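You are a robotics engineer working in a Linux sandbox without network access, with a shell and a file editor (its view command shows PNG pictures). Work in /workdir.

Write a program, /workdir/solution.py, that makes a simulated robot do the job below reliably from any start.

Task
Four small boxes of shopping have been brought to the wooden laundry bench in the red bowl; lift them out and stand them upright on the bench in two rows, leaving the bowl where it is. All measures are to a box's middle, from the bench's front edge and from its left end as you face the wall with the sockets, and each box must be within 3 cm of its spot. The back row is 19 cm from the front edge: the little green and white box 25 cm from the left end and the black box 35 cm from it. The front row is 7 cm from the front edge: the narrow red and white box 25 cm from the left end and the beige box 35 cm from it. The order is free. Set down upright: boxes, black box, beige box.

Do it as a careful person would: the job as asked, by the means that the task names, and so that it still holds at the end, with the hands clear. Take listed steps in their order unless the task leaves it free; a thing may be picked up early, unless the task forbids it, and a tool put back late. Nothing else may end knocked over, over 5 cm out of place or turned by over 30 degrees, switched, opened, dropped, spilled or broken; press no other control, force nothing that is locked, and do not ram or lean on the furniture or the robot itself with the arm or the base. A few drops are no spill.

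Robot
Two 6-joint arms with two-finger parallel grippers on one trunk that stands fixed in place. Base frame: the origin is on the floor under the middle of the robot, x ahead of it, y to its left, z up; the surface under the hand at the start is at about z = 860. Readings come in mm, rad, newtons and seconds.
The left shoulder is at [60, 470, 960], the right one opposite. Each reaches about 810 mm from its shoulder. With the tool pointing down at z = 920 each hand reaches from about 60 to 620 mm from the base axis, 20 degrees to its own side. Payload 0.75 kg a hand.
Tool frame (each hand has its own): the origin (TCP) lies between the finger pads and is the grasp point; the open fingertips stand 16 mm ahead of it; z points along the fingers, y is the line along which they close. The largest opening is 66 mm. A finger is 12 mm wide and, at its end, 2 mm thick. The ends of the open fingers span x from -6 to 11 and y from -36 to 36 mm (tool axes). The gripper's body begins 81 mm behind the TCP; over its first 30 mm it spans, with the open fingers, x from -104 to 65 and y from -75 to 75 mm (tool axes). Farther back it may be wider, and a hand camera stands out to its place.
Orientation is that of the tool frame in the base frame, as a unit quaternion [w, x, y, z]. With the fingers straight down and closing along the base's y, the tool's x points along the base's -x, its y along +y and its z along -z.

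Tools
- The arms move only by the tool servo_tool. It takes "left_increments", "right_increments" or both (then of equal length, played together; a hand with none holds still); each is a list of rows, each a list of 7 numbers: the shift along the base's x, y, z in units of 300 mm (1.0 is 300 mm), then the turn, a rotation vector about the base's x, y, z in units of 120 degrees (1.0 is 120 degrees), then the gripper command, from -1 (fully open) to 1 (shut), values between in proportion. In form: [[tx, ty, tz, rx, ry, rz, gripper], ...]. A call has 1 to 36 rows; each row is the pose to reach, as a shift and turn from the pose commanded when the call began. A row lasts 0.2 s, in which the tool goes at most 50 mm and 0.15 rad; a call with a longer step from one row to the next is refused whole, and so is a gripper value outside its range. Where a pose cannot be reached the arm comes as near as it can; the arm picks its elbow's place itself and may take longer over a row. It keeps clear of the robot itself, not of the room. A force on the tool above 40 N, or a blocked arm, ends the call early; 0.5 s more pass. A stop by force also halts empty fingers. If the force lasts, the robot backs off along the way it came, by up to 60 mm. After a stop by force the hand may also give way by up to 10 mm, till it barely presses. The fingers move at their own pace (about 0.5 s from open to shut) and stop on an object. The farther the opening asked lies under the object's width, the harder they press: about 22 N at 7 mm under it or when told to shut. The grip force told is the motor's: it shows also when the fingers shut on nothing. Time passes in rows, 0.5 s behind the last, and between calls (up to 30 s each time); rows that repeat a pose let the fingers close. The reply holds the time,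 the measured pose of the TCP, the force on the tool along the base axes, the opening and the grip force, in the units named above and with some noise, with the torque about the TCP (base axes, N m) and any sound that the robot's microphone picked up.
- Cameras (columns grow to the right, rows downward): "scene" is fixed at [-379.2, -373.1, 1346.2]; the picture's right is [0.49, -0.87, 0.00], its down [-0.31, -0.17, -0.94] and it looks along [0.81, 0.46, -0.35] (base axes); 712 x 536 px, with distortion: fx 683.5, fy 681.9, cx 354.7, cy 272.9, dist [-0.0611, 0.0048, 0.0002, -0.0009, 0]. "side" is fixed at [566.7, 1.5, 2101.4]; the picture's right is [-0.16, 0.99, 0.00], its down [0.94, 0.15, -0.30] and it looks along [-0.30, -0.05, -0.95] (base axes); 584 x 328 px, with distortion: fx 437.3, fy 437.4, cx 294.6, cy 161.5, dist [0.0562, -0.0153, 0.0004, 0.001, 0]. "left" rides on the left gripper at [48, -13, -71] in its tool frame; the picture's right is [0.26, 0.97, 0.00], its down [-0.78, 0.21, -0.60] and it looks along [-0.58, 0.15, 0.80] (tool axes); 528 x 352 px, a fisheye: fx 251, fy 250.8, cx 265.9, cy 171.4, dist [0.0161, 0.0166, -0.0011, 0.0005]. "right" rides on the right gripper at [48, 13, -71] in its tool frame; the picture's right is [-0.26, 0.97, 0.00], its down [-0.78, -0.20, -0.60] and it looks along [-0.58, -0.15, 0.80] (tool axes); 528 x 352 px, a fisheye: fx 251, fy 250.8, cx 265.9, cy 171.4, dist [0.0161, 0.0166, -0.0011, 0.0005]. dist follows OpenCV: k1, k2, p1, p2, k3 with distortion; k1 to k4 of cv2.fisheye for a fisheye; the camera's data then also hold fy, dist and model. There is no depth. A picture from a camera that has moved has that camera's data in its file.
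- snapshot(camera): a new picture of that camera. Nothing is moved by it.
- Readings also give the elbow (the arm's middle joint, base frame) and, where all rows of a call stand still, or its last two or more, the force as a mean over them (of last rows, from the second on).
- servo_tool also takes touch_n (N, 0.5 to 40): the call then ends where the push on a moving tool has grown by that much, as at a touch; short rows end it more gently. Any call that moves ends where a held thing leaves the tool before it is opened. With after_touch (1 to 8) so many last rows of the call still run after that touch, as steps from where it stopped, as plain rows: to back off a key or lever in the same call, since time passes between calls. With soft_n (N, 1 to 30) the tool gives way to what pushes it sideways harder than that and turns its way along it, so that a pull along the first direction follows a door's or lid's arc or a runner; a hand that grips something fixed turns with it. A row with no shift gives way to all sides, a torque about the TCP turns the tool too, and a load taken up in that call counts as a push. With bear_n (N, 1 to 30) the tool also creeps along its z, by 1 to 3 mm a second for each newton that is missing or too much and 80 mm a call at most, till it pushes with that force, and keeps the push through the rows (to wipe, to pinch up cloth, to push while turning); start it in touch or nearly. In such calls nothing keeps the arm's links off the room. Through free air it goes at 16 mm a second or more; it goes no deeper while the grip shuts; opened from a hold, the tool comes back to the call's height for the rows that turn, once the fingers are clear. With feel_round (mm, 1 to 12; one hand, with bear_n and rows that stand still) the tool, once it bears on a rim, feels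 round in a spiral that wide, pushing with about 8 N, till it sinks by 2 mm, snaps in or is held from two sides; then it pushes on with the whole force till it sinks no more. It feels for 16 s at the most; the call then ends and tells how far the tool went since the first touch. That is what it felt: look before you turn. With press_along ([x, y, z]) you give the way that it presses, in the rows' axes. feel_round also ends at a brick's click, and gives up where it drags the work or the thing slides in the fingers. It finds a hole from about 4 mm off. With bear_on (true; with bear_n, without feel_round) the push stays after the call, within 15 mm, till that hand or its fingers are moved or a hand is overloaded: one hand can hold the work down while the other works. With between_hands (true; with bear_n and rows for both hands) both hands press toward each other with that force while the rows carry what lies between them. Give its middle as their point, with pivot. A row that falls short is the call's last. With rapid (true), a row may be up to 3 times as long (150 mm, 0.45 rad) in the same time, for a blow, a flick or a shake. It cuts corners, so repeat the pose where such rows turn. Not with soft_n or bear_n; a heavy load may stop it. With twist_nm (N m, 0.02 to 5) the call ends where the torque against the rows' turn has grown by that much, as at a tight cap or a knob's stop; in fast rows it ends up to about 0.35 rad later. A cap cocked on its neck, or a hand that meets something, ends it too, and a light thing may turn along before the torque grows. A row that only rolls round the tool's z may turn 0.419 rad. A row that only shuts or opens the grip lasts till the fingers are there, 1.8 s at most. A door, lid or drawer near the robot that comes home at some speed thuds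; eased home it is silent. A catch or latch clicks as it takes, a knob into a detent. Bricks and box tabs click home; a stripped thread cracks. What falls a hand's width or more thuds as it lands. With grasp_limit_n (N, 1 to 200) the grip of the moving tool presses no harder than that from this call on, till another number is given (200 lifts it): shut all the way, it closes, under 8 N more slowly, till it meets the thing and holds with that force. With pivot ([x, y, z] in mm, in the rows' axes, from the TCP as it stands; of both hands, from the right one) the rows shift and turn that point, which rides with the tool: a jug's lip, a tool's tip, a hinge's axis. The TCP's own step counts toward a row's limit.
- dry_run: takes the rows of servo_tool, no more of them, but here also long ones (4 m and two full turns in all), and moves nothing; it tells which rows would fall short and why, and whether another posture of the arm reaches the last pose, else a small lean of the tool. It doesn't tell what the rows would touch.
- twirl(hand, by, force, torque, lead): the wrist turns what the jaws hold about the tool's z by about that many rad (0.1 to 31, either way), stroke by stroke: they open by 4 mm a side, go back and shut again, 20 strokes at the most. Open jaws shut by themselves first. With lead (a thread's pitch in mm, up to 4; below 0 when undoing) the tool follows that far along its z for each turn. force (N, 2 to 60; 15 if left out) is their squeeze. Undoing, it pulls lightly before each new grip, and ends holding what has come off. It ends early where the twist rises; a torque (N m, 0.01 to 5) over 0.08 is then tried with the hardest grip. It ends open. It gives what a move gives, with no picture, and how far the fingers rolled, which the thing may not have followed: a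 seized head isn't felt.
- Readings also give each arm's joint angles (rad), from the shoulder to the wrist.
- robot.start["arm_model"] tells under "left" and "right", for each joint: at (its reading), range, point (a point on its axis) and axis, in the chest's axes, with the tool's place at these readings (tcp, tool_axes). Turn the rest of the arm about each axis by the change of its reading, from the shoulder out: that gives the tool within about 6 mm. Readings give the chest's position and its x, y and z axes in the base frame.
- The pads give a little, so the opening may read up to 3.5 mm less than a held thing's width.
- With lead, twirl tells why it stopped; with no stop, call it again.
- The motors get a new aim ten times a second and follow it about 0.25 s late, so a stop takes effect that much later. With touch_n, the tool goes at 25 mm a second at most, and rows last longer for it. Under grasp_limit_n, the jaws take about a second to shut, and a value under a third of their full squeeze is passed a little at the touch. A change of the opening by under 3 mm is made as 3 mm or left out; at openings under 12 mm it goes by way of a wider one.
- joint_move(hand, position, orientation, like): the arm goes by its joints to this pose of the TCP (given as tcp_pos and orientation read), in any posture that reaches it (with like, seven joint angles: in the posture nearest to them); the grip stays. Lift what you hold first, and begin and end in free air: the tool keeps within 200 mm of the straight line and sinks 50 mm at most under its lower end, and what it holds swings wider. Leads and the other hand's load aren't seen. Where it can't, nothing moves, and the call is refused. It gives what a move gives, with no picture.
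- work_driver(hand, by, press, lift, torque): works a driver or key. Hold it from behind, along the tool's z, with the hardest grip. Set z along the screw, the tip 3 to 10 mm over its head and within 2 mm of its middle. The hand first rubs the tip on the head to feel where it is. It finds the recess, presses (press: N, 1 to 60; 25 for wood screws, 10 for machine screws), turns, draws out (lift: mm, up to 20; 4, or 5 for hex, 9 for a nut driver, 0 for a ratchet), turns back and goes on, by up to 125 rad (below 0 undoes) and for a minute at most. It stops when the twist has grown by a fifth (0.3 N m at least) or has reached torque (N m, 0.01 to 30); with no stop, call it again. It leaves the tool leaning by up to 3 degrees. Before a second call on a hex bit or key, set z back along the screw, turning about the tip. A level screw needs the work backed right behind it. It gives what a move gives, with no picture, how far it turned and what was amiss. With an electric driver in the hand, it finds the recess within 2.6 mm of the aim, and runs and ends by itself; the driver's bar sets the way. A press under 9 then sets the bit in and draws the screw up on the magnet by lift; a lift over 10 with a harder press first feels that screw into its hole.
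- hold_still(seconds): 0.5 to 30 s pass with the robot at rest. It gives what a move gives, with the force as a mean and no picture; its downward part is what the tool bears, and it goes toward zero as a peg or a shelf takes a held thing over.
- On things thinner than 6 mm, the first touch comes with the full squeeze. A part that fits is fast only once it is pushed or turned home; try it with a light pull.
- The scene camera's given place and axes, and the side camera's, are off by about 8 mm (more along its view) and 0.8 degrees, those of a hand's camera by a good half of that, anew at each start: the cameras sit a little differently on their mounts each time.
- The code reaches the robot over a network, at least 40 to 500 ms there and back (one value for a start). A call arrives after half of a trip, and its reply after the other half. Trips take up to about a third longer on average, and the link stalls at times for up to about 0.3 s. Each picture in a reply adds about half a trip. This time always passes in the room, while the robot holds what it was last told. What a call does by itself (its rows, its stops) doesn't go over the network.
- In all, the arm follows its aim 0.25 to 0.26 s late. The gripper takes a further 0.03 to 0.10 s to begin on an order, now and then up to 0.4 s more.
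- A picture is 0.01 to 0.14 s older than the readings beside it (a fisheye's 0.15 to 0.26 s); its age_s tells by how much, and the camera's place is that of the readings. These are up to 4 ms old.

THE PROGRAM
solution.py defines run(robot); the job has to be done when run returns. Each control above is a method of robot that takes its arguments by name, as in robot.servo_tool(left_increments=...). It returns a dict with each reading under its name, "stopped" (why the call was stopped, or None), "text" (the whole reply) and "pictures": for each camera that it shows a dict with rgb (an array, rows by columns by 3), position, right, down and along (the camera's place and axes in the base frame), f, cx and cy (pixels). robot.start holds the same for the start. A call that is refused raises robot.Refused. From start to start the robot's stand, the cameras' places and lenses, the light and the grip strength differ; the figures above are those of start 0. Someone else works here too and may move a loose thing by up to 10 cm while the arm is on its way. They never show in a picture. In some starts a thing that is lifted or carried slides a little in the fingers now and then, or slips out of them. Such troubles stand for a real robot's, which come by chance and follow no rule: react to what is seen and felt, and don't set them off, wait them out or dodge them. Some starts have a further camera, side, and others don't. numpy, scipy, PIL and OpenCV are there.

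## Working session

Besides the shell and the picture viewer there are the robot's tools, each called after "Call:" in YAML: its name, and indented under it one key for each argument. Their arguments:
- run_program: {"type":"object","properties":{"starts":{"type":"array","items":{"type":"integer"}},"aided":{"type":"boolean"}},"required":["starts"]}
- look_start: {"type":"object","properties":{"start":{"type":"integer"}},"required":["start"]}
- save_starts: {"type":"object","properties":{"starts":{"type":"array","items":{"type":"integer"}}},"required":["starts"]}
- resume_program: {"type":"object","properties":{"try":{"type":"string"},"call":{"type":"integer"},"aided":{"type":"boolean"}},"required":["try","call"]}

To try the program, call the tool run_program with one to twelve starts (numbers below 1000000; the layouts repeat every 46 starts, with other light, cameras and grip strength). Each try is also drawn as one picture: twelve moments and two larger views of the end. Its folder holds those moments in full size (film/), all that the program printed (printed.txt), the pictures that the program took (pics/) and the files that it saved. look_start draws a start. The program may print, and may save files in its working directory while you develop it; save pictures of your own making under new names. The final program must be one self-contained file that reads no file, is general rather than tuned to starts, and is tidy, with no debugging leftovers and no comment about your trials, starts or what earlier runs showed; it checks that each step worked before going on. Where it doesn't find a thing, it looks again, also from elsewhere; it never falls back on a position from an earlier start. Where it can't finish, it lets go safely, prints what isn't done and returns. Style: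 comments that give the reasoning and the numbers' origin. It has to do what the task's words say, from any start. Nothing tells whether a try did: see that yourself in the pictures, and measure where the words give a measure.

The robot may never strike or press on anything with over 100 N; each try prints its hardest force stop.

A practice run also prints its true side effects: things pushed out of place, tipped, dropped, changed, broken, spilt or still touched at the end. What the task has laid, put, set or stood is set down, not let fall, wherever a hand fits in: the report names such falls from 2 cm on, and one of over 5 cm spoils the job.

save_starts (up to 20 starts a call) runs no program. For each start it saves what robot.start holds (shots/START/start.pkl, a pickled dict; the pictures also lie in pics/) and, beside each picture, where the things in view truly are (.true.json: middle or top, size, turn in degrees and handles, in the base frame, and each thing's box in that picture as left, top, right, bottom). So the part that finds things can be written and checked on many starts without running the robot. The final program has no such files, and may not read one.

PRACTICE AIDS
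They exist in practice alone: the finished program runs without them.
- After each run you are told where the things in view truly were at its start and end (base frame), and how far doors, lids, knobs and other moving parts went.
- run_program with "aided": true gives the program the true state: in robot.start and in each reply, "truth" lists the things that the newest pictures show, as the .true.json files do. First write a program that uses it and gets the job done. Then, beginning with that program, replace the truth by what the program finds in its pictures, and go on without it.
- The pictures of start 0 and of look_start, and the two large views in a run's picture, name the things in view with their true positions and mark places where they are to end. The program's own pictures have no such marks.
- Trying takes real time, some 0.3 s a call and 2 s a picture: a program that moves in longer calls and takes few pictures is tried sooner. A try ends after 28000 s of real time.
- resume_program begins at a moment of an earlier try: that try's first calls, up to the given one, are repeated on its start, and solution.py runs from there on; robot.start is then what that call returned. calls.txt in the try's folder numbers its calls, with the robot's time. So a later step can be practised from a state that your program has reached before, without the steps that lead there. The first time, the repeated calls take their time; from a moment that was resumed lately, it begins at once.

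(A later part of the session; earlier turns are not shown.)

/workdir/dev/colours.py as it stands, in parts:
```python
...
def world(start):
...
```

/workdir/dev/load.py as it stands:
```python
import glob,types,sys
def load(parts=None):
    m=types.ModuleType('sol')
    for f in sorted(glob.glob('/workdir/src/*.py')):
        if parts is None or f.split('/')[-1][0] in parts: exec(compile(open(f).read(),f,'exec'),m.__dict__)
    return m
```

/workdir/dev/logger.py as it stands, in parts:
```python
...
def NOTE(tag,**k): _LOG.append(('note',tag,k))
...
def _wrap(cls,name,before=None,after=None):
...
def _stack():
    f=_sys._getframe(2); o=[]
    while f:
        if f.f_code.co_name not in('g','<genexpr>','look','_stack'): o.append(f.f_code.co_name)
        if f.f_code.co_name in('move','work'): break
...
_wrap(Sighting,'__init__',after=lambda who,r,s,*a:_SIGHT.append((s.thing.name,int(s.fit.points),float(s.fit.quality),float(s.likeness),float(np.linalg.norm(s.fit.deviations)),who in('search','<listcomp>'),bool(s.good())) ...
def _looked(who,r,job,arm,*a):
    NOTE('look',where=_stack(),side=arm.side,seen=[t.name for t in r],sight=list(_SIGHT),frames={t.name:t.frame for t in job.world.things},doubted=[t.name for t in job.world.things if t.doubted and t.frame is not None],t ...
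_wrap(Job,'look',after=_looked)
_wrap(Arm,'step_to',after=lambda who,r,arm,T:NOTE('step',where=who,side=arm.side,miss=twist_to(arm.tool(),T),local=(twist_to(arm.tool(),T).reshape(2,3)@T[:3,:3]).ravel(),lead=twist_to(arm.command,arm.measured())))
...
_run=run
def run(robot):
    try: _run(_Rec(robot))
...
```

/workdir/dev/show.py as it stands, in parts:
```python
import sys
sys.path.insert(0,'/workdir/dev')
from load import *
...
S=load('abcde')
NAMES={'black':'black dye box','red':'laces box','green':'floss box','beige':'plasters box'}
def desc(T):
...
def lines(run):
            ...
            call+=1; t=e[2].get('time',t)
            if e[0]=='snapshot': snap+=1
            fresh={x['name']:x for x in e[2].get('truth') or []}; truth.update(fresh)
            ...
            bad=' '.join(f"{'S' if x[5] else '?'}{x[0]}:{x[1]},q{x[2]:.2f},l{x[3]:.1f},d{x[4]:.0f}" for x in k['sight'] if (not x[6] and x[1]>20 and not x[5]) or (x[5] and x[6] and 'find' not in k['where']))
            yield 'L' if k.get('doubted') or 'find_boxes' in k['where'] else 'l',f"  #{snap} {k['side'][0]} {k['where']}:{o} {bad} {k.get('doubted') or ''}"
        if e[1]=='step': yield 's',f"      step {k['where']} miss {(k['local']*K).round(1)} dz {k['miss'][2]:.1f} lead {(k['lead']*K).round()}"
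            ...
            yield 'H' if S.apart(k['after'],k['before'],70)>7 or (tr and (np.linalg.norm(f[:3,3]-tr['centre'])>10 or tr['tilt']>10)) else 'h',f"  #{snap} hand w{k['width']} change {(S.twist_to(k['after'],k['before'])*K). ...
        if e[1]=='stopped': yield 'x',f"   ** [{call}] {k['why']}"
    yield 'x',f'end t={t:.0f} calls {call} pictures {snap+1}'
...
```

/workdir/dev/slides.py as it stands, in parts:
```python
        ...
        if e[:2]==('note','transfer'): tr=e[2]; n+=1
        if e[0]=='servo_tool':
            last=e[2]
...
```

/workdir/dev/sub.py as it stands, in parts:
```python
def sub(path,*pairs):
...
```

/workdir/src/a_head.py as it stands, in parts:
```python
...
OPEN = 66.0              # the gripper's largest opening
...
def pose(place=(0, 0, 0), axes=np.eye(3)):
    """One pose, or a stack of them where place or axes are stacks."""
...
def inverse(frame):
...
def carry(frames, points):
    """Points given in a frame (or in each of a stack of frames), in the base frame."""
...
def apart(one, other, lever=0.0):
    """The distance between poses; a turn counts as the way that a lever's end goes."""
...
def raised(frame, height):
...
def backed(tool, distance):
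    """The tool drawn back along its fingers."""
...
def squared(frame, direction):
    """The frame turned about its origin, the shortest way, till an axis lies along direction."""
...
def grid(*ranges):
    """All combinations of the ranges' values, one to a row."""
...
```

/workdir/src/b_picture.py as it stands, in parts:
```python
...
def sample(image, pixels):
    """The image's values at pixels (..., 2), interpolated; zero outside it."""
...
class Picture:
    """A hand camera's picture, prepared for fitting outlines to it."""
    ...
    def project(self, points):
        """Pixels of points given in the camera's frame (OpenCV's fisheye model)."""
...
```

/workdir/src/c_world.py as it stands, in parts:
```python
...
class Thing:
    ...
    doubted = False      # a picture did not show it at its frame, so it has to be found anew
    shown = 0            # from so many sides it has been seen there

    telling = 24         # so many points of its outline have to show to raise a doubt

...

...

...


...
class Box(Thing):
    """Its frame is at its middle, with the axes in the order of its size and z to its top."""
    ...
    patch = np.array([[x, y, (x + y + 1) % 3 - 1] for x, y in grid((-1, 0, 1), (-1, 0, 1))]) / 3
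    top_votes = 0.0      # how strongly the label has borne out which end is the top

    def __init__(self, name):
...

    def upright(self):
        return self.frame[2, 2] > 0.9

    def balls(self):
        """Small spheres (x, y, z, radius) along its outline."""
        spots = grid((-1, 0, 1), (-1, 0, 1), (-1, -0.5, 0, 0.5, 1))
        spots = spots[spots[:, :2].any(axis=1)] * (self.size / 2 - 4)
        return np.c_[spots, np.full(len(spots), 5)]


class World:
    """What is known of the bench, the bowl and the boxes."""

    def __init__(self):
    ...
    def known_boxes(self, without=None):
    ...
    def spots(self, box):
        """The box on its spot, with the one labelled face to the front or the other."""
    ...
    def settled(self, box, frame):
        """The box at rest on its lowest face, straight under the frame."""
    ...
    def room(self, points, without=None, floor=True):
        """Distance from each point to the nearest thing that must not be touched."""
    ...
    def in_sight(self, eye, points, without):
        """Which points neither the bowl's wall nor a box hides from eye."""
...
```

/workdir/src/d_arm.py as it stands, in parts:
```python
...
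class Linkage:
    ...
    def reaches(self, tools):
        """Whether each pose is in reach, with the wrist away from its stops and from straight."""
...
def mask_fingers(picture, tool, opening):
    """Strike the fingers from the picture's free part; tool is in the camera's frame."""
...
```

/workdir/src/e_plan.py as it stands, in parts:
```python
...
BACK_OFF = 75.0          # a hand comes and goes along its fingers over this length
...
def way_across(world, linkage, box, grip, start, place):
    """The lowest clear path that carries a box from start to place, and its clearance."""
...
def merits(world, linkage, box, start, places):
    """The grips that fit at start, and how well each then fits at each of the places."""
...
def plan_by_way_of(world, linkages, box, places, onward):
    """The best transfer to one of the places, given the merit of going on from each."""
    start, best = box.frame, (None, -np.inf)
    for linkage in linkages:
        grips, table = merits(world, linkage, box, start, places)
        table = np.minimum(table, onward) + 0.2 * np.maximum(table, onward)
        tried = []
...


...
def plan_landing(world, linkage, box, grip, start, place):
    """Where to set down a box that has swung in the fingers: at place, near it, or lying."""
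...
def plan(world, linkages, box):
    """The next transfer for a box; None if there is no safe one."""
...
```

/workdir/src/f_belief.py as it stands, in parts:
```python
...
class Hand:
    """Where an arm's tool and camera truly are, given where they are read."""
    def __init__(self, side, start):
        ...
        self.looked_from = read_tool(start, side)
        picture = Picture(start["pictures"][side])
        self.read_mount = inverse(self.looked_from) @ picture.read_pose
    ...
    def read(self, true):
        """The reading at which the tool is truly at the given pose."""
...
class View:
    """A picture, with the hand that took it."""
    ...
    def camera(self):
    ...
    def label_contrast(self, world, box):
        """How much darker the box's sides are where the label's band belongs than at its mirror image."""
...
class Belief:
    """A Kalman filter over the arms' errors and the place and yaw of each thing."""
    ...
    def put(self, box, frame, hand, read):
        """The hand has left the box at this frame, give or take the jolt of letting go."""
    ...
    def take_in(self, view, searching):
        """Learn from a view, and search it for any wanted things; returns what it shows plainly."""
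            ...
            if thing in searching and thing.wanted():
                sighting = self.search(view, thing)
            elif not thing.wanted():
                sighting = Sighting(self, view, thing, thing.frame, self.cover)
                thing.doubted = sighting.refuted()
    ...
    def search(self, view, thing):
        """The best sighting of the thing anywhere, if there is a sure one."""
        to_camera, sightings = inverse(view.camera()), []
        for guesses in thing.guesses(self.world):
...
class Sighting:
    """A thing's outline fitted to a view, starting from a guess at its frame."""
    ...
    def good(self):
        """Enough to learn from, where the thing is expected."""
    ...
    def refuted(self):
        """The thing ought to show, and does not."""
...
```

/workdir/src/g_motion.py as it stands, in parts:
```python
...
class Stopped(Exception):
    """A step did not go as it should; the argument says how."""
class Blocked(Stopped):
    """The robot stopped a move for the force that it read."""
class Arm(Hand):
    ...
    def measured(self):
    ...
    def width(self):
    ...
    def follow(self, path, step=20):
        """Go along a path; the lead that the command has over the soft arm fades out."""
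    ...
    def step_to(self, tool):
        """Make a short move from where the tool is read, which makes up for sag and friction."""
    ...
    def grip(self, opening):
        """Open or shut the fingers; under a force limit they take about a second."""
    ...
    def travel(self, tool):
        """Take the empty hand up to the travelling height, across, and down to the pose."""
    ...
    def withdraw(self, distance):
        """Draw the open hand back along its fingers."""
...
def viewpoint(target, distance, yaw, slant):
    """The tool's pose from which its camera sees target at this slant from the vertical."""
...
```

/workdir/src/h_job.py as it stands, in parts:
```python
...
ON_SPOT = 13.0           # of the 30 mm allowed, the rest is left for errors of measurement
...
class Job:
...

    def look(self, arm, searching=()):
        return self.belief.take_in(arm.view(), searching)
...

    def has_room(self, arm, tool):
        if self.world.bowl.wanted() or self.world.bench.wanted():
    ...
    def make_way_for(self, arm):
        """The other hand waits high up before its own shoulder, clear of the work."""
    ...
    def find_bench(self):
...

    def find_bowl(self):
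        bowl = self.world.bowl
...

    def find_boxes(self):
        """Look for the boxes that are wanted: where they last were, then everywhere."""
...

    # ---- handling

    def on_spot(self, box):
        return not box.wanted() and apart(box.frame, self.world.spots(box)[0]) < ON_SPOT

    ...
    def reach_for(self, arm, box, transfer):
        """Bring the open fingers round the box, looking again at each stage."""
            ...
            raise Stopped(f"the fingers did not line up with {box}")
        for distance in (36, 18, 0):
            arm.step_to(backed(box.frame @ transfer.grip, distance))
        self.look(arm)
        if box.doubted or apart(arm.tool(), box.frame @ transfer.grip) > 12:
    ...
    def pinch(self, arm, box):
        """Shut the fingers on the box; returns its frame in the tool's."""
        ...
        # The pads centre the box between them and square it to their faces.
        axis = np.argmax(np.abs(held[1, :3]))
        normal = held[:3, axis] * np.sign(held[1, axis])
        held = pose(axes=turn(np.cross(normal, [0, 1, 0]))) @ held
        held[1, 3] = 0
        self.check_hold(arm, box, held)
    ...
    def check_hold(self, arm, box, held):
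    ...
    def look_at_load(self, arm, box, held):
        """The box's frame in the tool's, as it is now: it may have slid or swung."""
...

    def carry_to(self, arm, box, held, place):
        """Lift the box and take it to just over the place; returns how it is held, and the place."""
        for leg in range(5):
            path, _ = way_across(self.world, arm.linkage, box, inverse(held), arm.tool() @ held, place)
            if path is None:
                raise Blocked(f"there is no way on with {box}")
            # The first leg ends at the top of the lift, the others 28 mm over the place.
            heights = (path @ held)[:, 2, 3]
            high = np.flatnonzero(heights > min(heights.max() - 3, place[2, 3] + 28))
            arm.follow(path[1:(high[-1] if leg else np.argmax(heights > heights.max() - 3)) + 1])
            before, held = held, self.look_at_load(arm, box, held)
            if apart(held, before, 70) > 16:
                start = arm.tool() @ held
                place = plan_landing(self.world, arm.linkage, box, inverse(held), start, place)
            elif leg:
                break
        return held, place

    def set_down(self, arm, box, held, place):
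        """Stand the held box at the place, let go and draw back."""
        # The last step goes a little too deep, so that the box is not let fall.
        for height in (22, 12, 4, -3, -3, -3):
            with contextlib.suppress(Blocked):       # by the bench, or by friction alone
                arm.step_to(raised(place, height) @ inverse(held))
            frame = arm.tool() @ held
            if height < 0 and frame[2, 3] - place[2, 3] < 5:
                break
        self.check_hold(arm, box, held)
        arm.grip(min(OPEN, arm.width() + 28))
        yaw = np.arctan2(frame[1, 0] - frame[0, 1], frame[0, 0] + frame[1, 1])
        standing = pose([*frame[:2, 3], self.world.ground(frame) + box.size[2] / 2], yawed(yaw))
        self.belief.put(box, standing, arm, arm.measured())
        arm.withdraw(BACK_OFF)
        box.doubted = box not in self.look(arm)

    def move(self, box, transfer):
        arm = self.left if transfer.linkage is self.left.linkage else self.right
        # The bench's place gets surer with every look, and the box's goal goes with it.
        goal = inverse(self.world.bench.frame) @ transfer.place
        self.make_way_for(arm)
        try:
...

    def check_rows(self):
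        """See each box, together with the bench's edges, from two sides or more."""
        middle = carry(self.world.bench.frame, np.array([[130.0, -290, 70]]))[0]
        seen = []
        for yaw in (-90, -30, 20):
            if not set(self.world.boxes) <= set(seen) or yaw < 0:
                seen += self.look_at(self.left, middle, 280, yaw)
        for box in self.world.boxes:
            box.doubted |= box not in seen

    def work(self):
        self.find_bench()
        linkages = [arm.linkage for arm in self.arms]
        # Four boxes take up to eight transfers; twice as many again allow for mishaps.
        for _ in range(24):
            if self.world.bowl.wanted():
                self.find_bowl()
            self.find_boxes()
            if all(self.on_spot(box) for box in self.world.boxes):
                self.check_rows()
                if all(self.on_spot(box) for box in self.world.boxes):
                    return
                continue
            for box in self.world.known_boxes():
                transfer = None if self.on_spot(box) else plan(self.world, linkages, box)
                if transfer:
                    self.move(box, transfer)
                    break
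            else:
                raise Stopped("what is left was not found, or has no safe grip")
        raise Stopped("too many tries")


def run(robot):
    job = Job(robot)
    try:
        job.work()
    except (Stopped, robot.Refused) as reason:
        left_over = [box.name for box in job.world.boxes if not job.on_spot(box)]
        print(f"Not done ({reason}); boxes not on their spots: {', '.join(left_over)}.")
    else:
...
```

```bash
cd /workdir; cat > /tmp/e2.py <<'E'
import sys; sys.path.insert(0,'/workdir/dev')
from sub import sub
sub('e_plan.py',
('''    start, best = box.frame, (None, -np.inf)
    for linkage in linkages:
        grips, table = merits(world, linkage, box, start, places)''','''    start, best = box.frame, (None, -np.inf)
    places, onward = places[np.isfinite(onward)], onward[np.isfinite(onward)]
    for linkage in linkages if len(places) else ():
        grips, table = merits(world, linkage, box, start, places)'''))
sub('f_belief.py',
('''                sighting = self.search(view, thing)
''','''                sighting = self.search(view, thing)
                thing.shown = thing.top_votes = 0
'''))
sub('c_world.py',
('''    top_votes = 0.0      # how strongly the label has borne out which end is the top
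''',''),
('''    shown = 0            # from so many sides it has been seen there
''','''    shown = 0            # from so many sides it has been seen there
    top_votes = 0.0      # how strongly a label has borne out which end is its top
'''),
('''    def upright(self):
        return self.frame[2, 2] > 0.9
''','''    def upright(self):
        return self.frame[2, 2] > 0.9

    def confirmed(self):
        """Seen from two sides, and if it lies, with its top end known."""
        return not self.wanted() and self.shown >= 2 and (self.upright() or self.top_votes > 0.3)

    def vote(self, contrast):
        """Take in a look at the label.  It takes several to show that a box stands on its head."""
        self.top_votes += np.clip(contrast, -0.5, 0.5) * (abs(contrast) > 0.15)
        if self.top_votes < -self.frame[2, 2] - 0.1:
            self.frame, self.top_votes = self.frame @ np.diag([1, -1, -1, 1]), -self.top_votes
'''))
sub('h_job.py',
(('    def look(self, arm','    def has_room'),'''    def look(self, arm):
        return self.belief.take_in(arm.view(), searching=())

    def look_at(self, arm, target, distance, yaw, searching=(), slant=0):
        """Look at a place from as near that slant as the arm manages; returns what is seen."""
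        for tried in sorted((4, 12, 20, 30, 40), key=lambda other: abs(other - slant)):
            tool = viewpoint(target, distance, yaw, tried)
            if arm.linkage.reaches(tool[None])[0] and self.has_room(arm, tool):
                break
        else:
            return []
        self.make_way_for(arm)
        arm.travel(tool)
        view = arm.view()
        seen = self.belief.take_in(view, searching)
        for box in set(seen) & set(self.world.boxes):
            box.shown += 1
            box.vote(view.label_contrast(self.world, box))
        return seen

    def look_over(self, place, yaw, searching, slant=0):
        """Look at a place with the nearer hand, turned inward by yaw."""
        arm, sense = (self.left, -1) if place[1] > 0 else (self.right, 1)
        self.look_at(arm, place, 270, sense * yaw, searching, slant)

'''),
(('    def find_boxes(self):','    # ---- handling'),'''    def confirm_boxes(self):
        """Look round each box that is in doubt, from aslant so that its label shows."""
        for box in self.world.known_boxes():
            for yaw, slant in ((20, 12), (80, 30), (-30, 30), (50, 20), (0, 40), (-70, 30)):
                if not box.confirmed():
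                    self.look_over(box.frame[:3, 3], yaw, [box], slant)
            if box.wanted() or box.shown < 2:
                box.frame = None

    def find_boxes(self):
        """Look for each box where it is thought to be, then all over the bowl and the bench."""
        middle = self.world.bowl.frame[:3, 3] + [0, 0, 80]
        rows = carry(self.world.bench.frame, grid([130], (-300, -420, -150), [60]))
        self.confirm_boxes()
        for yaw, place in itertools.product((20, 80, -30), [middle, *rows]):
            if any(box.frame is None for box in self.world.boxes):
                self.look_over(place, yaw, self.world.boxes)
                self.confirm_boxes()

    def forget_sightings(self):
        for box in self.world.boxes:
            box.shown = 0

'''),
('''        return not box.wanted() and apart(box.frame, self.world.spots(box)[0]) < ON_SPOT''',
'''        return (not box.wanted() and box.upright()
                and apart(box.frame, self.world.spots(box)[0]) < ON_SPOT)'''),
('''        for distance in (36, 18, 0):
            arm.step_to(backed(box.frame @ transfer.grip, distance))
''','''        for distance in (36, 18, 0, 0):
            if apart(arm.tool(), box.frame @ transfer.grip) > 6:
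                arm.step_to(backed(box.frame @ transfer.grip, distance))
'''),
(('''        axis = np.argmax(np.abs(held[1, :3]))''','''        held[1, 3] = 0'''),'''        held = squared(held, [0, 1, 0])
'''),
(('    def carry_to(self','    def check_rows'),'''    def carry_to(self, arm, box, held, place):
        """Lift the box and take it to just over the place; returns how it is held, and the place."""
        for leg in range(5):
            path, _ = way_across(self.world, arm.linkage, box, inverse(held), arm.tool() @ held, place)
            if path is None:
                raise Blocked(f"there is no way on with {box}")
            # The first leg ends at the top of the lift, the others 28 mm over the place.
            heights = (path @ held)[:, 2, 3]
            high = np.flatnonzero(heights > min(heights.max() - 3, place[2, 3] + 28))
            arm.follow(path[1:(high[-1] if leg else np.argmax(heights > heights.max() - 3)) + 1])
            before, held = held, self.look_at_load(arm, box, held)
            frame = arm.tool() @ held
            rest = self.world.settled(box, frame)
            if apart(held, before) > 16 and apart(frame, rest, 50) < 12:
                return held, rest        # it has slid down till it rests: grip it anew
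            if apart(held, before, 70) > 16:
                place = plan_landing(self.world, arm.linkage, box, inverse(held), frame, place)
            elif leg:
                break
        return held, place

    def set_down(self, arm, box, held, place):
        """Set the held box down at the place, let go and draw back."""
        over = (arm.tool() @ held)[2, 3] - place[2, 3]
        # The last step goes a little too deep, so that the box is not let fall.
        for height in (22, 12, 4, -3, -3, -3):
            with contextlib.suppress(Blocked):       # by the bench, or by friction alone
                arm.step_to(raised(place, min(height, max(over, 4))) @ inverse(held))
            frame = arm.tool() @ held
            if height < 0 and frame[2, 3] - place[2, 3] < 5:
                break
        self.check_hold(arm, box, held)
        arm.grip(min(OPEN, arm.width() + 28))
        self.belief.put(box, self.world.settled(box, frame), arm, arm.measured())
        arm.withdraw(BACK_OFF)
        box.doubted = box not in self.look(arm)

    def deliver(self, arm, box, held, goal):
        """Set the held box down at its goal; failing that where it came from, or right below."""
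        for place in (goal, box.frame):
            try:
                held, place = self.carry_to(arm, box, held, place)
                break
            except Blocked as reason:
                print(f"Turning back with {box}: {reason}.")
                held = self.look_at_load(arm, box, held)
                place = self.world.settled(box, arm.tool() @ held)
        self.set_down(arm, box, held, place)

    def move(self, box, transfer):
        arm = self.left if transfer.linkage is self.left.linkage else self.right
        # The bench's place gets surer with every look, and the box's goal goes with it.
        goal = inverse(self.world.bench.frame) @ transfer.place
        self.make_way_for(arm)
        try:
            self.reach_for(arm, box, transfer)
            held = self.pinch(arm, box)
            self.deliver(arm, box, held, self.world.bench.frame @ goal)
        except Stopped as reason:
            print(f"Trying again: {reason}.")
            if arm.opening == 0:
                # What has slipped out lies somewhere under the hand, and may have hit the others.
                box.frame = self.world.settled(box, pose(arm.tool()[:3, 3], box.frame[:3, :3]))
                self.forget_sightings()
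            arm.grip(transfer.opening)
            if self.world.room(arm.tool()[None, :3, 3])[0] < 45:
                arm.withdraw(BACK_OFF)

'''),
(('    def check_rows(self):','def run(robot)'),'''    def check_rows(self):
        """See each box anew from two sides, together with the bench's edges."""
        middle = carry(self.world.bench.frame, np.array([[130.0, -290, 70]]))[0]
        self.forget_sightings()
        for yaw in (-90, -30):
            self.look_at(self.left, middle, 280, yaw)
        self.confirm_boxes()

    def next_move(self):
        """A box that is not on its spot and a safe transfer for it; fallen boxes come first."""
        linkages = [arm.linkage for arm in self.arms]
        for box in sorted(self.world.known_boxes(), key=Box.upright):
            transfer = None if self.on_spot(box) else plan(self.world, linkages, box)
            if transfer:
                return box, transfer
        return None

    def work(self):
        self.find_bench()
        second_looks = 2
        # Four boxes take up to eight transfers; twice as many again allow for mishaps.
        for _ in range(24):
            if self.world.bowl.wanted():
                self.find_bowl()
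            self.find_boxes()
            if all(self.on_spot(box) for box in self.world.boxes):
                self.check_rows()
                if all(self.on_spot(box) for box in self.world.boxes):
                    return
            elif move := self.next_move():
                self.move(*move)
            elif second_looks:
                second_looks -= 1
                self.forget_sightings()
            else:
                raise Stopped("what is left was not found, or has no safe grip")
        raise Stopped("too many tries")


'''))
s=open('/workdir/dev/logger.py').read()
s=s.replace("def _looked(who,r,job,arm,*a):\n","def _looked(who,r,job,view,*a,**k):\n    arm=view.hand\n").replace("_wrap(Job,'look',after=_looked)","_wrap(Belief,'take_in',after=_looked)\n_wrap(Box,'vote',after=lambda who,r,b,c:NOTE('vote',box=b.name,c=c,votes=b.top_votes,up=b.frame[:3,2]))")
s=s.replace("('g','<genexpr>','look','_stack')","('g','<genexpr>','look','look_at','look_over','_stack')")
open('/workdir/dev/logger.py','w').write(s)
s=open('/workdir/dev/show.py').read()
s=s.replace("        if e[1]=='stopped':","        if e[1]=='vote' and (abs(k['up'][2]-1)>.1 or k['c']<-.15): yield 'L',f\"      vote {k['box']} {k['c']:.2f} sum {k['votes']:.2f} up {k['up'].round(1)}\"\n        if e[1]=='stopped':").replace("'find_boxes' in k['where']","'_boxes' in k['where']")
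open('/workdir/dev/show.py','w').write(s)
E
python3 /tmp/e2.py; cat > dev/replay.py <<'E'
"""Replay logged looks through the current perception. usage: replay.py [-v] RUNS"""
import sys,time
sys.path.insert(0,'/workdir/dev')
from load import *
from lg import *
S=load('abcdef')
NAMES={'black':'black dye box','red':'laces box','green':'floss box','beige':'plasters box'}
verbose='-v' in sys.argv
SI=[]
f0=S.Sighting.__init__
def f1(s,*a):
    f0(s,*a); SI.append((s,sys._getframe(1).f_code.co_name=='search'))
S.Sighting.__init__=f1
ALL=[];VOTES={}
for run in [a for a in sys.argv[1:] if a[0]!='-']:
    L=read(run); st=dict(L[0][2]); st['pictures']={c:{**p,'rgb':cv2.imdecode(p['png'],1)} for c,p in st['pictures'].items()}
    w=S.World(); H={s:S.Hand(s,st) for s in('left','right')}; B=S.Belief(w,list(H.values())); T={t.name:t for t in w.things}
    last=st; snap=-1; truth={}; errs=[]; carried=None; t0=time.time()
    for i,e in enumerate(L[:-1]):
        if e[0]=='servo_tool': last=e[2]
        if e[0]!='note': truth.update({x['name']:x for x in e[2].get('truth') or []})
        if e[0]=='snapshot': snap+=1
        if e[:2]==('note','hand'): carried=T[e[2]['box']]; carried.frame=None
        if e[0]=='snapshot' and L[i+1][:2]==('note','look'):
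            k=L[i+1][2]; p=dict(list(e[2]['pictures'].values())[0]); p['rgb']=cv2.imdecode(p['png'],1)
            h=H[k['side']]; v=S.View(h,p,last[k['side']+'_width'])
            if 'set_down' in k['where'] and carried is not None and k['frames'][carried.name] is not None: B.put(carried,k['frames'][carried.name],h,v.read); carried=None
            over='find_' in k['where'] or 'check_rows' in k['where'] or 'confirm' in k['where']
            wanted=[w.bench] if w.bench.frame is None else [w.bowl] if w.bowl.frame is None and 'find_bowl' in k['where'] else w.boxes if w.bowl.frame is not None and over else []
            wanted=[t for t in wanted if t.wanted()]
            SI.clear(); before={t.name:t.frame for t in w.things}; seen=B.take_in(v,wanted); o=''
            for t in seen:
                if t.name in NAMES and NAMES[t.name] in truth:
                    tr=truth[NAMES[t.name]]; d=t.frame[:3,3]-tr['centre']; errs.append(d)
                    if np.linalg.norm(d)>12 or abs(abs(t.frame[2,2])-abs(np.cos(np.radians(tr['tilt']))))>.3: o+=f' WRONG {t.name}{d.round()} up{t.frame[2,:3].round()}'
                    if over:
                        c=v.label_contrast(w,t); t.vote(c)
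                        if t.upright(): VOTES.setdefault(t.name,[]).append(c)
                        else: o+=f' {t.name} lies {t.frame[2,:3].round()} top {t.frame[:3,2].round(1)} c{c:.2f} q{[round(float(s.fit.quality),2) for s,_ in SI if s.thing is t and s.good()]}'
                if before[t.name] is not None and S.apart(before[t.name],t.frame)>12: o+=f' JUMP {t.name} {(t.frame-before[t.name])[:3,3].round()}'
            for s,srch in SI:
                d=None
                if s.thing.name in NAMES and NAMES[s.thing.name] in truth: d=np.linalg.norm((v.camera()@s.fit.frame)[:3,3]-truth[NAMES[s.thing.name]]['centre'])
                ALL.append((s.thing.name,srch,s.fit.points,s.fit.quality,s.likeness,np.linalg.norm(s.fit.deviations),d,run,snap,s.guess[2,:3].round()))
                if not srch and s.refuted() or verbose and srch and s.fit.quality>.5: o+=f' {"S" if srch else "?"}{s.thing.name}{np.argmax(abs(s.guess[2,:3]))}:{s.fit.points:.0f},q{s.fit.quality:.2f},l{s.likeness:.1f},d{np.linalg.norm(s.fit.deviations):.0f},e{d or 0:.0f}'
            if wanted and verbose or wanted and [t for t in wanted if t not in seen and t.name in k['seen']]: o+=f' wanted {[t.name for t in wanted]} got {[t.name for t in seen]}'
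            if o: print(f'  #{snap} {k["side"][0]} {k["where"]}',o)
    errs=np.array(errs)
    print(run,'sightings',len(errs),'mean',errs.mean(0) if len(errs) else '','sd',errs.std(0) if len(errs) else '','%.0fs'%(time.time()-t0))
for n,v in VOTES.items(): print(n,len(v),np.percentile(v,[0,5,25,50,75,100]).round(2).tolist())
pickle.dump(ALL,open(f'/tmp/all_{sys.argv[-1]}.pkl','wb'))
E
export OMP_NUM_THREADS=1 OPENBLAS_NUM_THREADS=1; (python3 dev/replay.py 009_start42 009_start37 009_start38 009_start39 > /tmp/r1.txt 2>&1 &  python3 dev/replay.py 008_start31 009_start40 009_start41 009_start44 > /tmp/r2.txt 2>&1; wait); cut -c1-220 /tmp/r1.txt /tmp/r2.txt
```

```text
  #20 l look_at<find_boxes  red lies [-1.  0.  0.] top [1.  0.2 0. ] c1.01 q[0.7, 0.7, 0.63, 0.64, 0.48]
  #21 l look_at<find_boxes  red lies [-1.  0.  0.] top [1.  0.2 0. ] c0.94 q[0.69]
  #22 l look_at<find_boxes  red lies [-1.  0.  0.] top [1.  0.2 0. ] c1.10 q[0.7]
  #23 r look_at<find_boxes  red lies [-1.  0.  0.] top [1.  0.2 0. ] c0.00 q[0.75]
  #24 l look_at<find_boxes  red lies [-1.  0.  0.] top [1.  0.2 0. ] c0.42 q[0.73]
  #25 r look_at<find_boxes  red lies [-1.  0.  0.] top [1.  0.2 0. ] c0.00 q[0.73]
  #26 l look_at<find_boxes  red lies [-1.  0.  0.] top [1.  0.2 0. ] c0.92 q[0.68]
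  #27 r look_at<find_boxes  red lies [-1.  0.  0.] top [1.  0.2 0. ] c0.78 q[0.72]
  #28 l look_at<find_boxes  red lies [-1.  0.  0.] top [1.  0.2 0. ] c1.10 q[0.78]
  #29 r look_at<find_boxes  red lies [-1.  0.  0.] top [1.  0.2 0. ] c0.76 q[0.74]
  #30 l look_at<find_boxes  red lies [-1.  0.  0.] top [1.  0.2 0. ] c0.85 q[0.71]
  #32 l look_at<find_boxes  red lies [-1.  0.  0.] top [1.  0.2 0. ] c0.69 q[0.74]
  #33 l look_at<find_boxes  red lies [-1.  0.  0.] top [1.  0.2 0. ] c0.41 q[0.72]
  #41 r look_at<find_boxes  red lies [-1.  0.  0.] top [1.  0.2 0. ] c0.00 q[0.73]
  #42 l look_at<find_boxes  red lies [-1.  0.  0.] top [1.  0.2 0. ] c0.50 q[0.74]
  #49 l set_down<move  ?red0:62,q0.08,l0.4,d0,e89
009_start42 sightings 100 mean [ 2.  -0.2  0. ] sd [0.8 0.9 0. ] 32s
009_start37 sightings 82 mean [2.7 0.6 0. ] sd [1.  1.2 0. ] 26s
  #5 r look_at<find_bowl  JUMP bowl [19.  0.  0.]
  #6 r look_at<find_bowl  WRONG red[ 8. -9.  0.] up[0. 0. 1.] WRONG green[  8. -11.   0.] up[0. 0. 1.]
009_start38 sightings 76 mean [ 6.6 -4.1  0. ] sd [0.9 2.6 0. ] 25s
009_start39 sightings 77 mean [-2.1  2.6  0. ] sd [1.1 2.3 0. ] 24s
black 32 [-0.07, -0.06, 0.0, 0.38, 1.15, 1.68]
red 20 [-0.1, -0.06, 0.0, 0.0, 0.0, 0.04]
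green 26 [0.0, 0.0, 0.0, 0.25, 1.12, 1.28]
beige 29 [-0.34, -0.29, 0.0, 0.0, 0.0, 0.12]
  #12 r check_way<reach_for  ?black2:35,q0.05,l0.7,d0,e8
  #53 l set_down<move  ?green2:36,q0.22,l0.5,d1,e31
  #56 l look_at<find_boxes  green lies [ 0. -1. -0.] top [-0.  1. -0.] c-0.90 q[0.59, 0.59] JUMP green [  3.  28. -10.]
  #57 l look_at<find_boxes  green lies [ 0. -1. -0.] top [ 0.  1. -0.] c0.00 q[0.59]
  #59 l look_at<find_boxes  green lies [ 0. -1. -0.] top [ 0.  1. -0.] c-0.04 q[0.57]
  #61 l look_at<find_boxes  green lies [ 0. -1. -0.] top [ 0.  1. -0.] c-0.03 q[0.54]
  #63 l look_at<find_boxes  green lies [ 0. -1. -0.] top [ 0.  1. -0.] c0.00 q[0.56]
  #64 l look_at<find_boxes  green lies [ 0. -1. -0.] top [ 0.  1. -0.] c0.02 q[0.55]
  #68 l look_at<find_boxes  green lies [ 0. -1. -0.] top [ 0.  1. -0.] c0.44 q[0.54]
  #69 l look_at<find_boxes  green lies [ 0. -1. -0.] top [ 0.  1. -0.] c0.83 q[0.58]
  #70 l look_at<find_boxes  green lies [ 0. -1. -0.] top [ 0.  1. -0.] c0.00 q[0.58]
  #72 l look_at<find_boxes  green lies [ 0. -1. -0.] top [ 0.  1. -0.] c-0.03 q[0.58]
  #74 l look_at<find_boxes  green lies [ 0. -1. -0.] top [ 0.  1. -0.] c-0.04 q[0.51]
  #76 l look_at<find_boxes  green lies [ 0. -1. -0.] top [ 0.  1. -0.] c-0.00 q[0.56]
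  #77 l look_at<find_boxes  green lies [ 0. -1. -0.] top [ 0.  1. -0.] c0.04 q[0.54]
  #86 l look_at<find_boxes  green lies [ 0. -1. -0.] top [ 0.  1. -0.] c0.44 q[0.52]
  #87 l look_at<find_boxes  green lies [ 0. -1. -0.] top [ 0.  1. -0.] c0.86 q[0.61]
  #88 l look_at<find_boxes  green lies [ 0. -1. -0.] top [-0.  1. -0.] c0.00 q[0.58]
  #90 l look_at<find_boxes  green lies [ 0. -1. -0.] top [ 0.  1. -0.] c-0.02 q[0.58]
  #92 l look_at<find_boxes  green lies [ 0. -1. -0.] top [ 0.  1. -0.] c-0.04 q[0.52]
  #94 l look_at<find_boxes  green lies [ 0. -1. -0.] top [ 0.  1. -0.] c-0.01 q[0.56]
  #95 l look_at<find_boxes  green lies [ 0. -1. -0.] top [ 0.  1. -0.] c0.03 q[0.54]
  #104 l look_at<find_boxes  green lies [ 0. -1. -0.] top [-0.  1. -0.] c0.43 q[0.53]
  #105 l look_at<find_boxes  green lies [ 0. -1. -0.] top [-0.  1. -0.] c0.82 q[0.59]
  #106 l look_at<find_boxes  green lies [ 0. -1. -0.] top [-0.  1. -0.] c0.00 q[0.6]
  #108 l look_at<find_boxes  green lies [ 0. -1. -0.] top [-0.  1. -0.] c-0.03 q[0.59]
  #110 l look_at<find_boxes  green lies [ 0. -1. -0.] top [-0.  1. -0.] c-0.04 q[0.53]
  #112 l look_at<find_boxes  green lies [ 0. -1. -0.] top [-0.  1. -0.] c0.01 q[0.57]
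  #113 l look_at<find_boxes  green lies [ 0. -1. -0.] top [-0.  1. -0.] c0.02 q[0.54]
008_start31 sightings 214 mean [-0.  -0.9 -0. ] sd [1.1 1.  0. ] 43s
  #1 l look_at<find_bench  JUMP bench [42.  3.  0.]
  #5 r look_at<find_bowl  WRONG green[ 12.  12. -10.] up[0. 1. 0.] green lies [0. 1. 0.] top [-0. -1.  0.] c0.55 q[0.56, 0.46, 0.47, 0.47, 0.56, 0.71]
  #6 r look_at<find_bowl  WRONG green[ 12.  12. -10.] up[0. 1. 0.] green lies [0. 1. 0.] top [-0. -1.  0.] c0.45 q[0.63]
  #7 r look_at<find_bowl  WRONG green[  9.  15. -10.] up[0. 1. 0.] green lies [0. 1. 0.] top [ 0. -1.  0.] c0.21 q[0.53]
  #22 r check_way<reach_for  ?green1:38,q0.21,l0.5,d0,e22
009_start40 sightings 80 mean [ 5.1  3.3 -0.4] sd [2.  2.4 1.9] 24s
009_start41 sightings 83 mean [-2.3 -1.7  0. ] sd [0.8 1.  0. ] 22s
009_start44 sightings 89 mean [-0.  -0.1  0. ] sd [1.2 2.4 0. ] 23s
black 52 [-0.04, -0.03, 0.0, 0.0, 1.08, 1.79]
red 45 [-0.01, -0.0, 0.0, 0.0, 0.0, 0.15]
green 15 [0.0, 0.0, 0.0, 0.0, 0.78, 1.4]
beige 46 [-0.27, -0.19, 0.0, 0.0, 0.0, 0.0]
```

```bash
cd /workdir; python3 - <<'E'
import sys
sys.path.insert(0,'dev')
from load import *
from lg import *
S=load('abcdef')
ims=[]
for run in ['009_start%d'%k for k in (37,38,39,40,41,43,44)]:
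    L=read(run); best=[]
    for i,e in enumerate(L[:-1]):
        if e[0]=='snapshot' and L[i+1][:2]==('note','look'):
            k=L[i+1][2]
            if 'beige' not in k['seen']: continue
            w=S.World()
            for t in w.things: t.frame=k['frames'][t.name]
            b=w.boxes[3]; sz=b.size; F=S.inverse(k['camera'])@b.frame; eye=S.inverse(F)[:3,3]; sg=np.sign(eye[0]); d=eye-[sg*sz[0]/2,0,0]; q=abs(d[0])/np.linalg.norm(d)**2
            z,y=np.meshgrid(np.linspace(.5,-.5,150),np.linspace(-.5,.5,105),indexing='ij'); pts=np.c_[np.full(z.size,sg*.5),sg*y.ravel(),z.ravel()]*sz
            p=dict(list(e[2]['pictures'].values())[0]); p['rgb']=cv2.imdecode(p['png'],1); P=S.Picture(p); S.mask_fingers(P,S.inverse(k['mount']),60)
            px=P.project(S.carry(F,pts))
            vis=(S.sample(P.free,px)*w.in_sight(k['camera'][:3,3],S.carry(b.frame,pts),b)).mean()
            if vis>.8: best.append((q,len(best),S.sample(p['rgb'],px).reshape(150,105,3)[...,::-1]))
    ims+=[x[2] for x in sorted(best)[-2:]]
cv2.imwrite('view/a.png',np.hstack(ims))
E
export OMP_NUM_THREADS=1; python3 dev/replay.py -v 009_start40 | head -8 | cut -c1-700
```

```text
  #0 l look_at<find_bench  Sbench2:37,q0.85,l0.9,d1,e0 Sbench2:47,q0.62,l0.9,d1,e0 Sbench2:41,q0.63,l0.9,d1,e0 Sbench2:28,q0.85,l0.9,d1,e0 wanted ['bench'] got ['bench']
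  #1 l look_at<find_bench  JUMP bench [42.  3.  0.]
  #4 r look_at<find_bowl  Sbowl2:45,q0.72,l0.9,d1,e0 Sbowl2:44,q0.73,l0.9,d3,e0 Sbowl2:44,q0.73,l0.9,d2,e0 wanted ['bowl'] got ['bowl']
  #5 r look_at<find_bowl  WRONG green[ 12.  12. -10.] up[0. 1. 0.] green lies [0. 1. 0.] top [-0. -1.  0.] c0.55 q[0.56, 0.46, 0.47, 0.47, 0.56, 0.71] Sblack2:50,q0.77,l0.9,d1,e3 Sblack0:64,q0.59,l0.7,d1,e27 Sblack1:61,q0.58,l0.7,d2,e22 Sblack1:60,q0.56,l0.7,d2,e21 Sblack1:60,q0.58,l0.7,d2,e21 Sred2:41,q0.80,l0.9,d1,e5 Sred2:41,q0.80,l0.9,d1,e5 Sred2:40,q0.80,l0.9,d2,e5 Sred2:37,q0.81,l0.9,d2,e5 Sred1:28,q0.56,l0.9,d1,e43 Sred1:27,q0.54,l0.5,d1,e116 Sgreen2:27,q0.56,l0.9,d0,e9 Sgreen0:32,q0.56,l0.5,d1,e37 Sgreen1:24,q0.71,l0.9,d1,e20 Sbeige2:28,q0.88,l0.9,d0,e4 wanted ['black', 'red', 'green', 'beige'] got ['bowl', 'black', 'red', 'green', 'beige']
  #6 r look_at<find_bowl  WRONG green[ 12.  12. -10.] up[0. 1. 0.] green lies [0. 1. 0.] top [-0. -1.  0.] c0.45 q[0.63]
  #7 r look_at<find_bowl  WRONG green[  9.  15. -10.] up[0. 1. 0.] green lies [0. 1. 0.] top [ 0. -1.  0.] c0.21 q[0.53]
  #22 r check_way<reach_for  ?green1:38,q0.21,l0.5,d0,e22
  #36 l look_at<find_boxes  wanted ['green'] got ['bench', 'black', 'red']
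```

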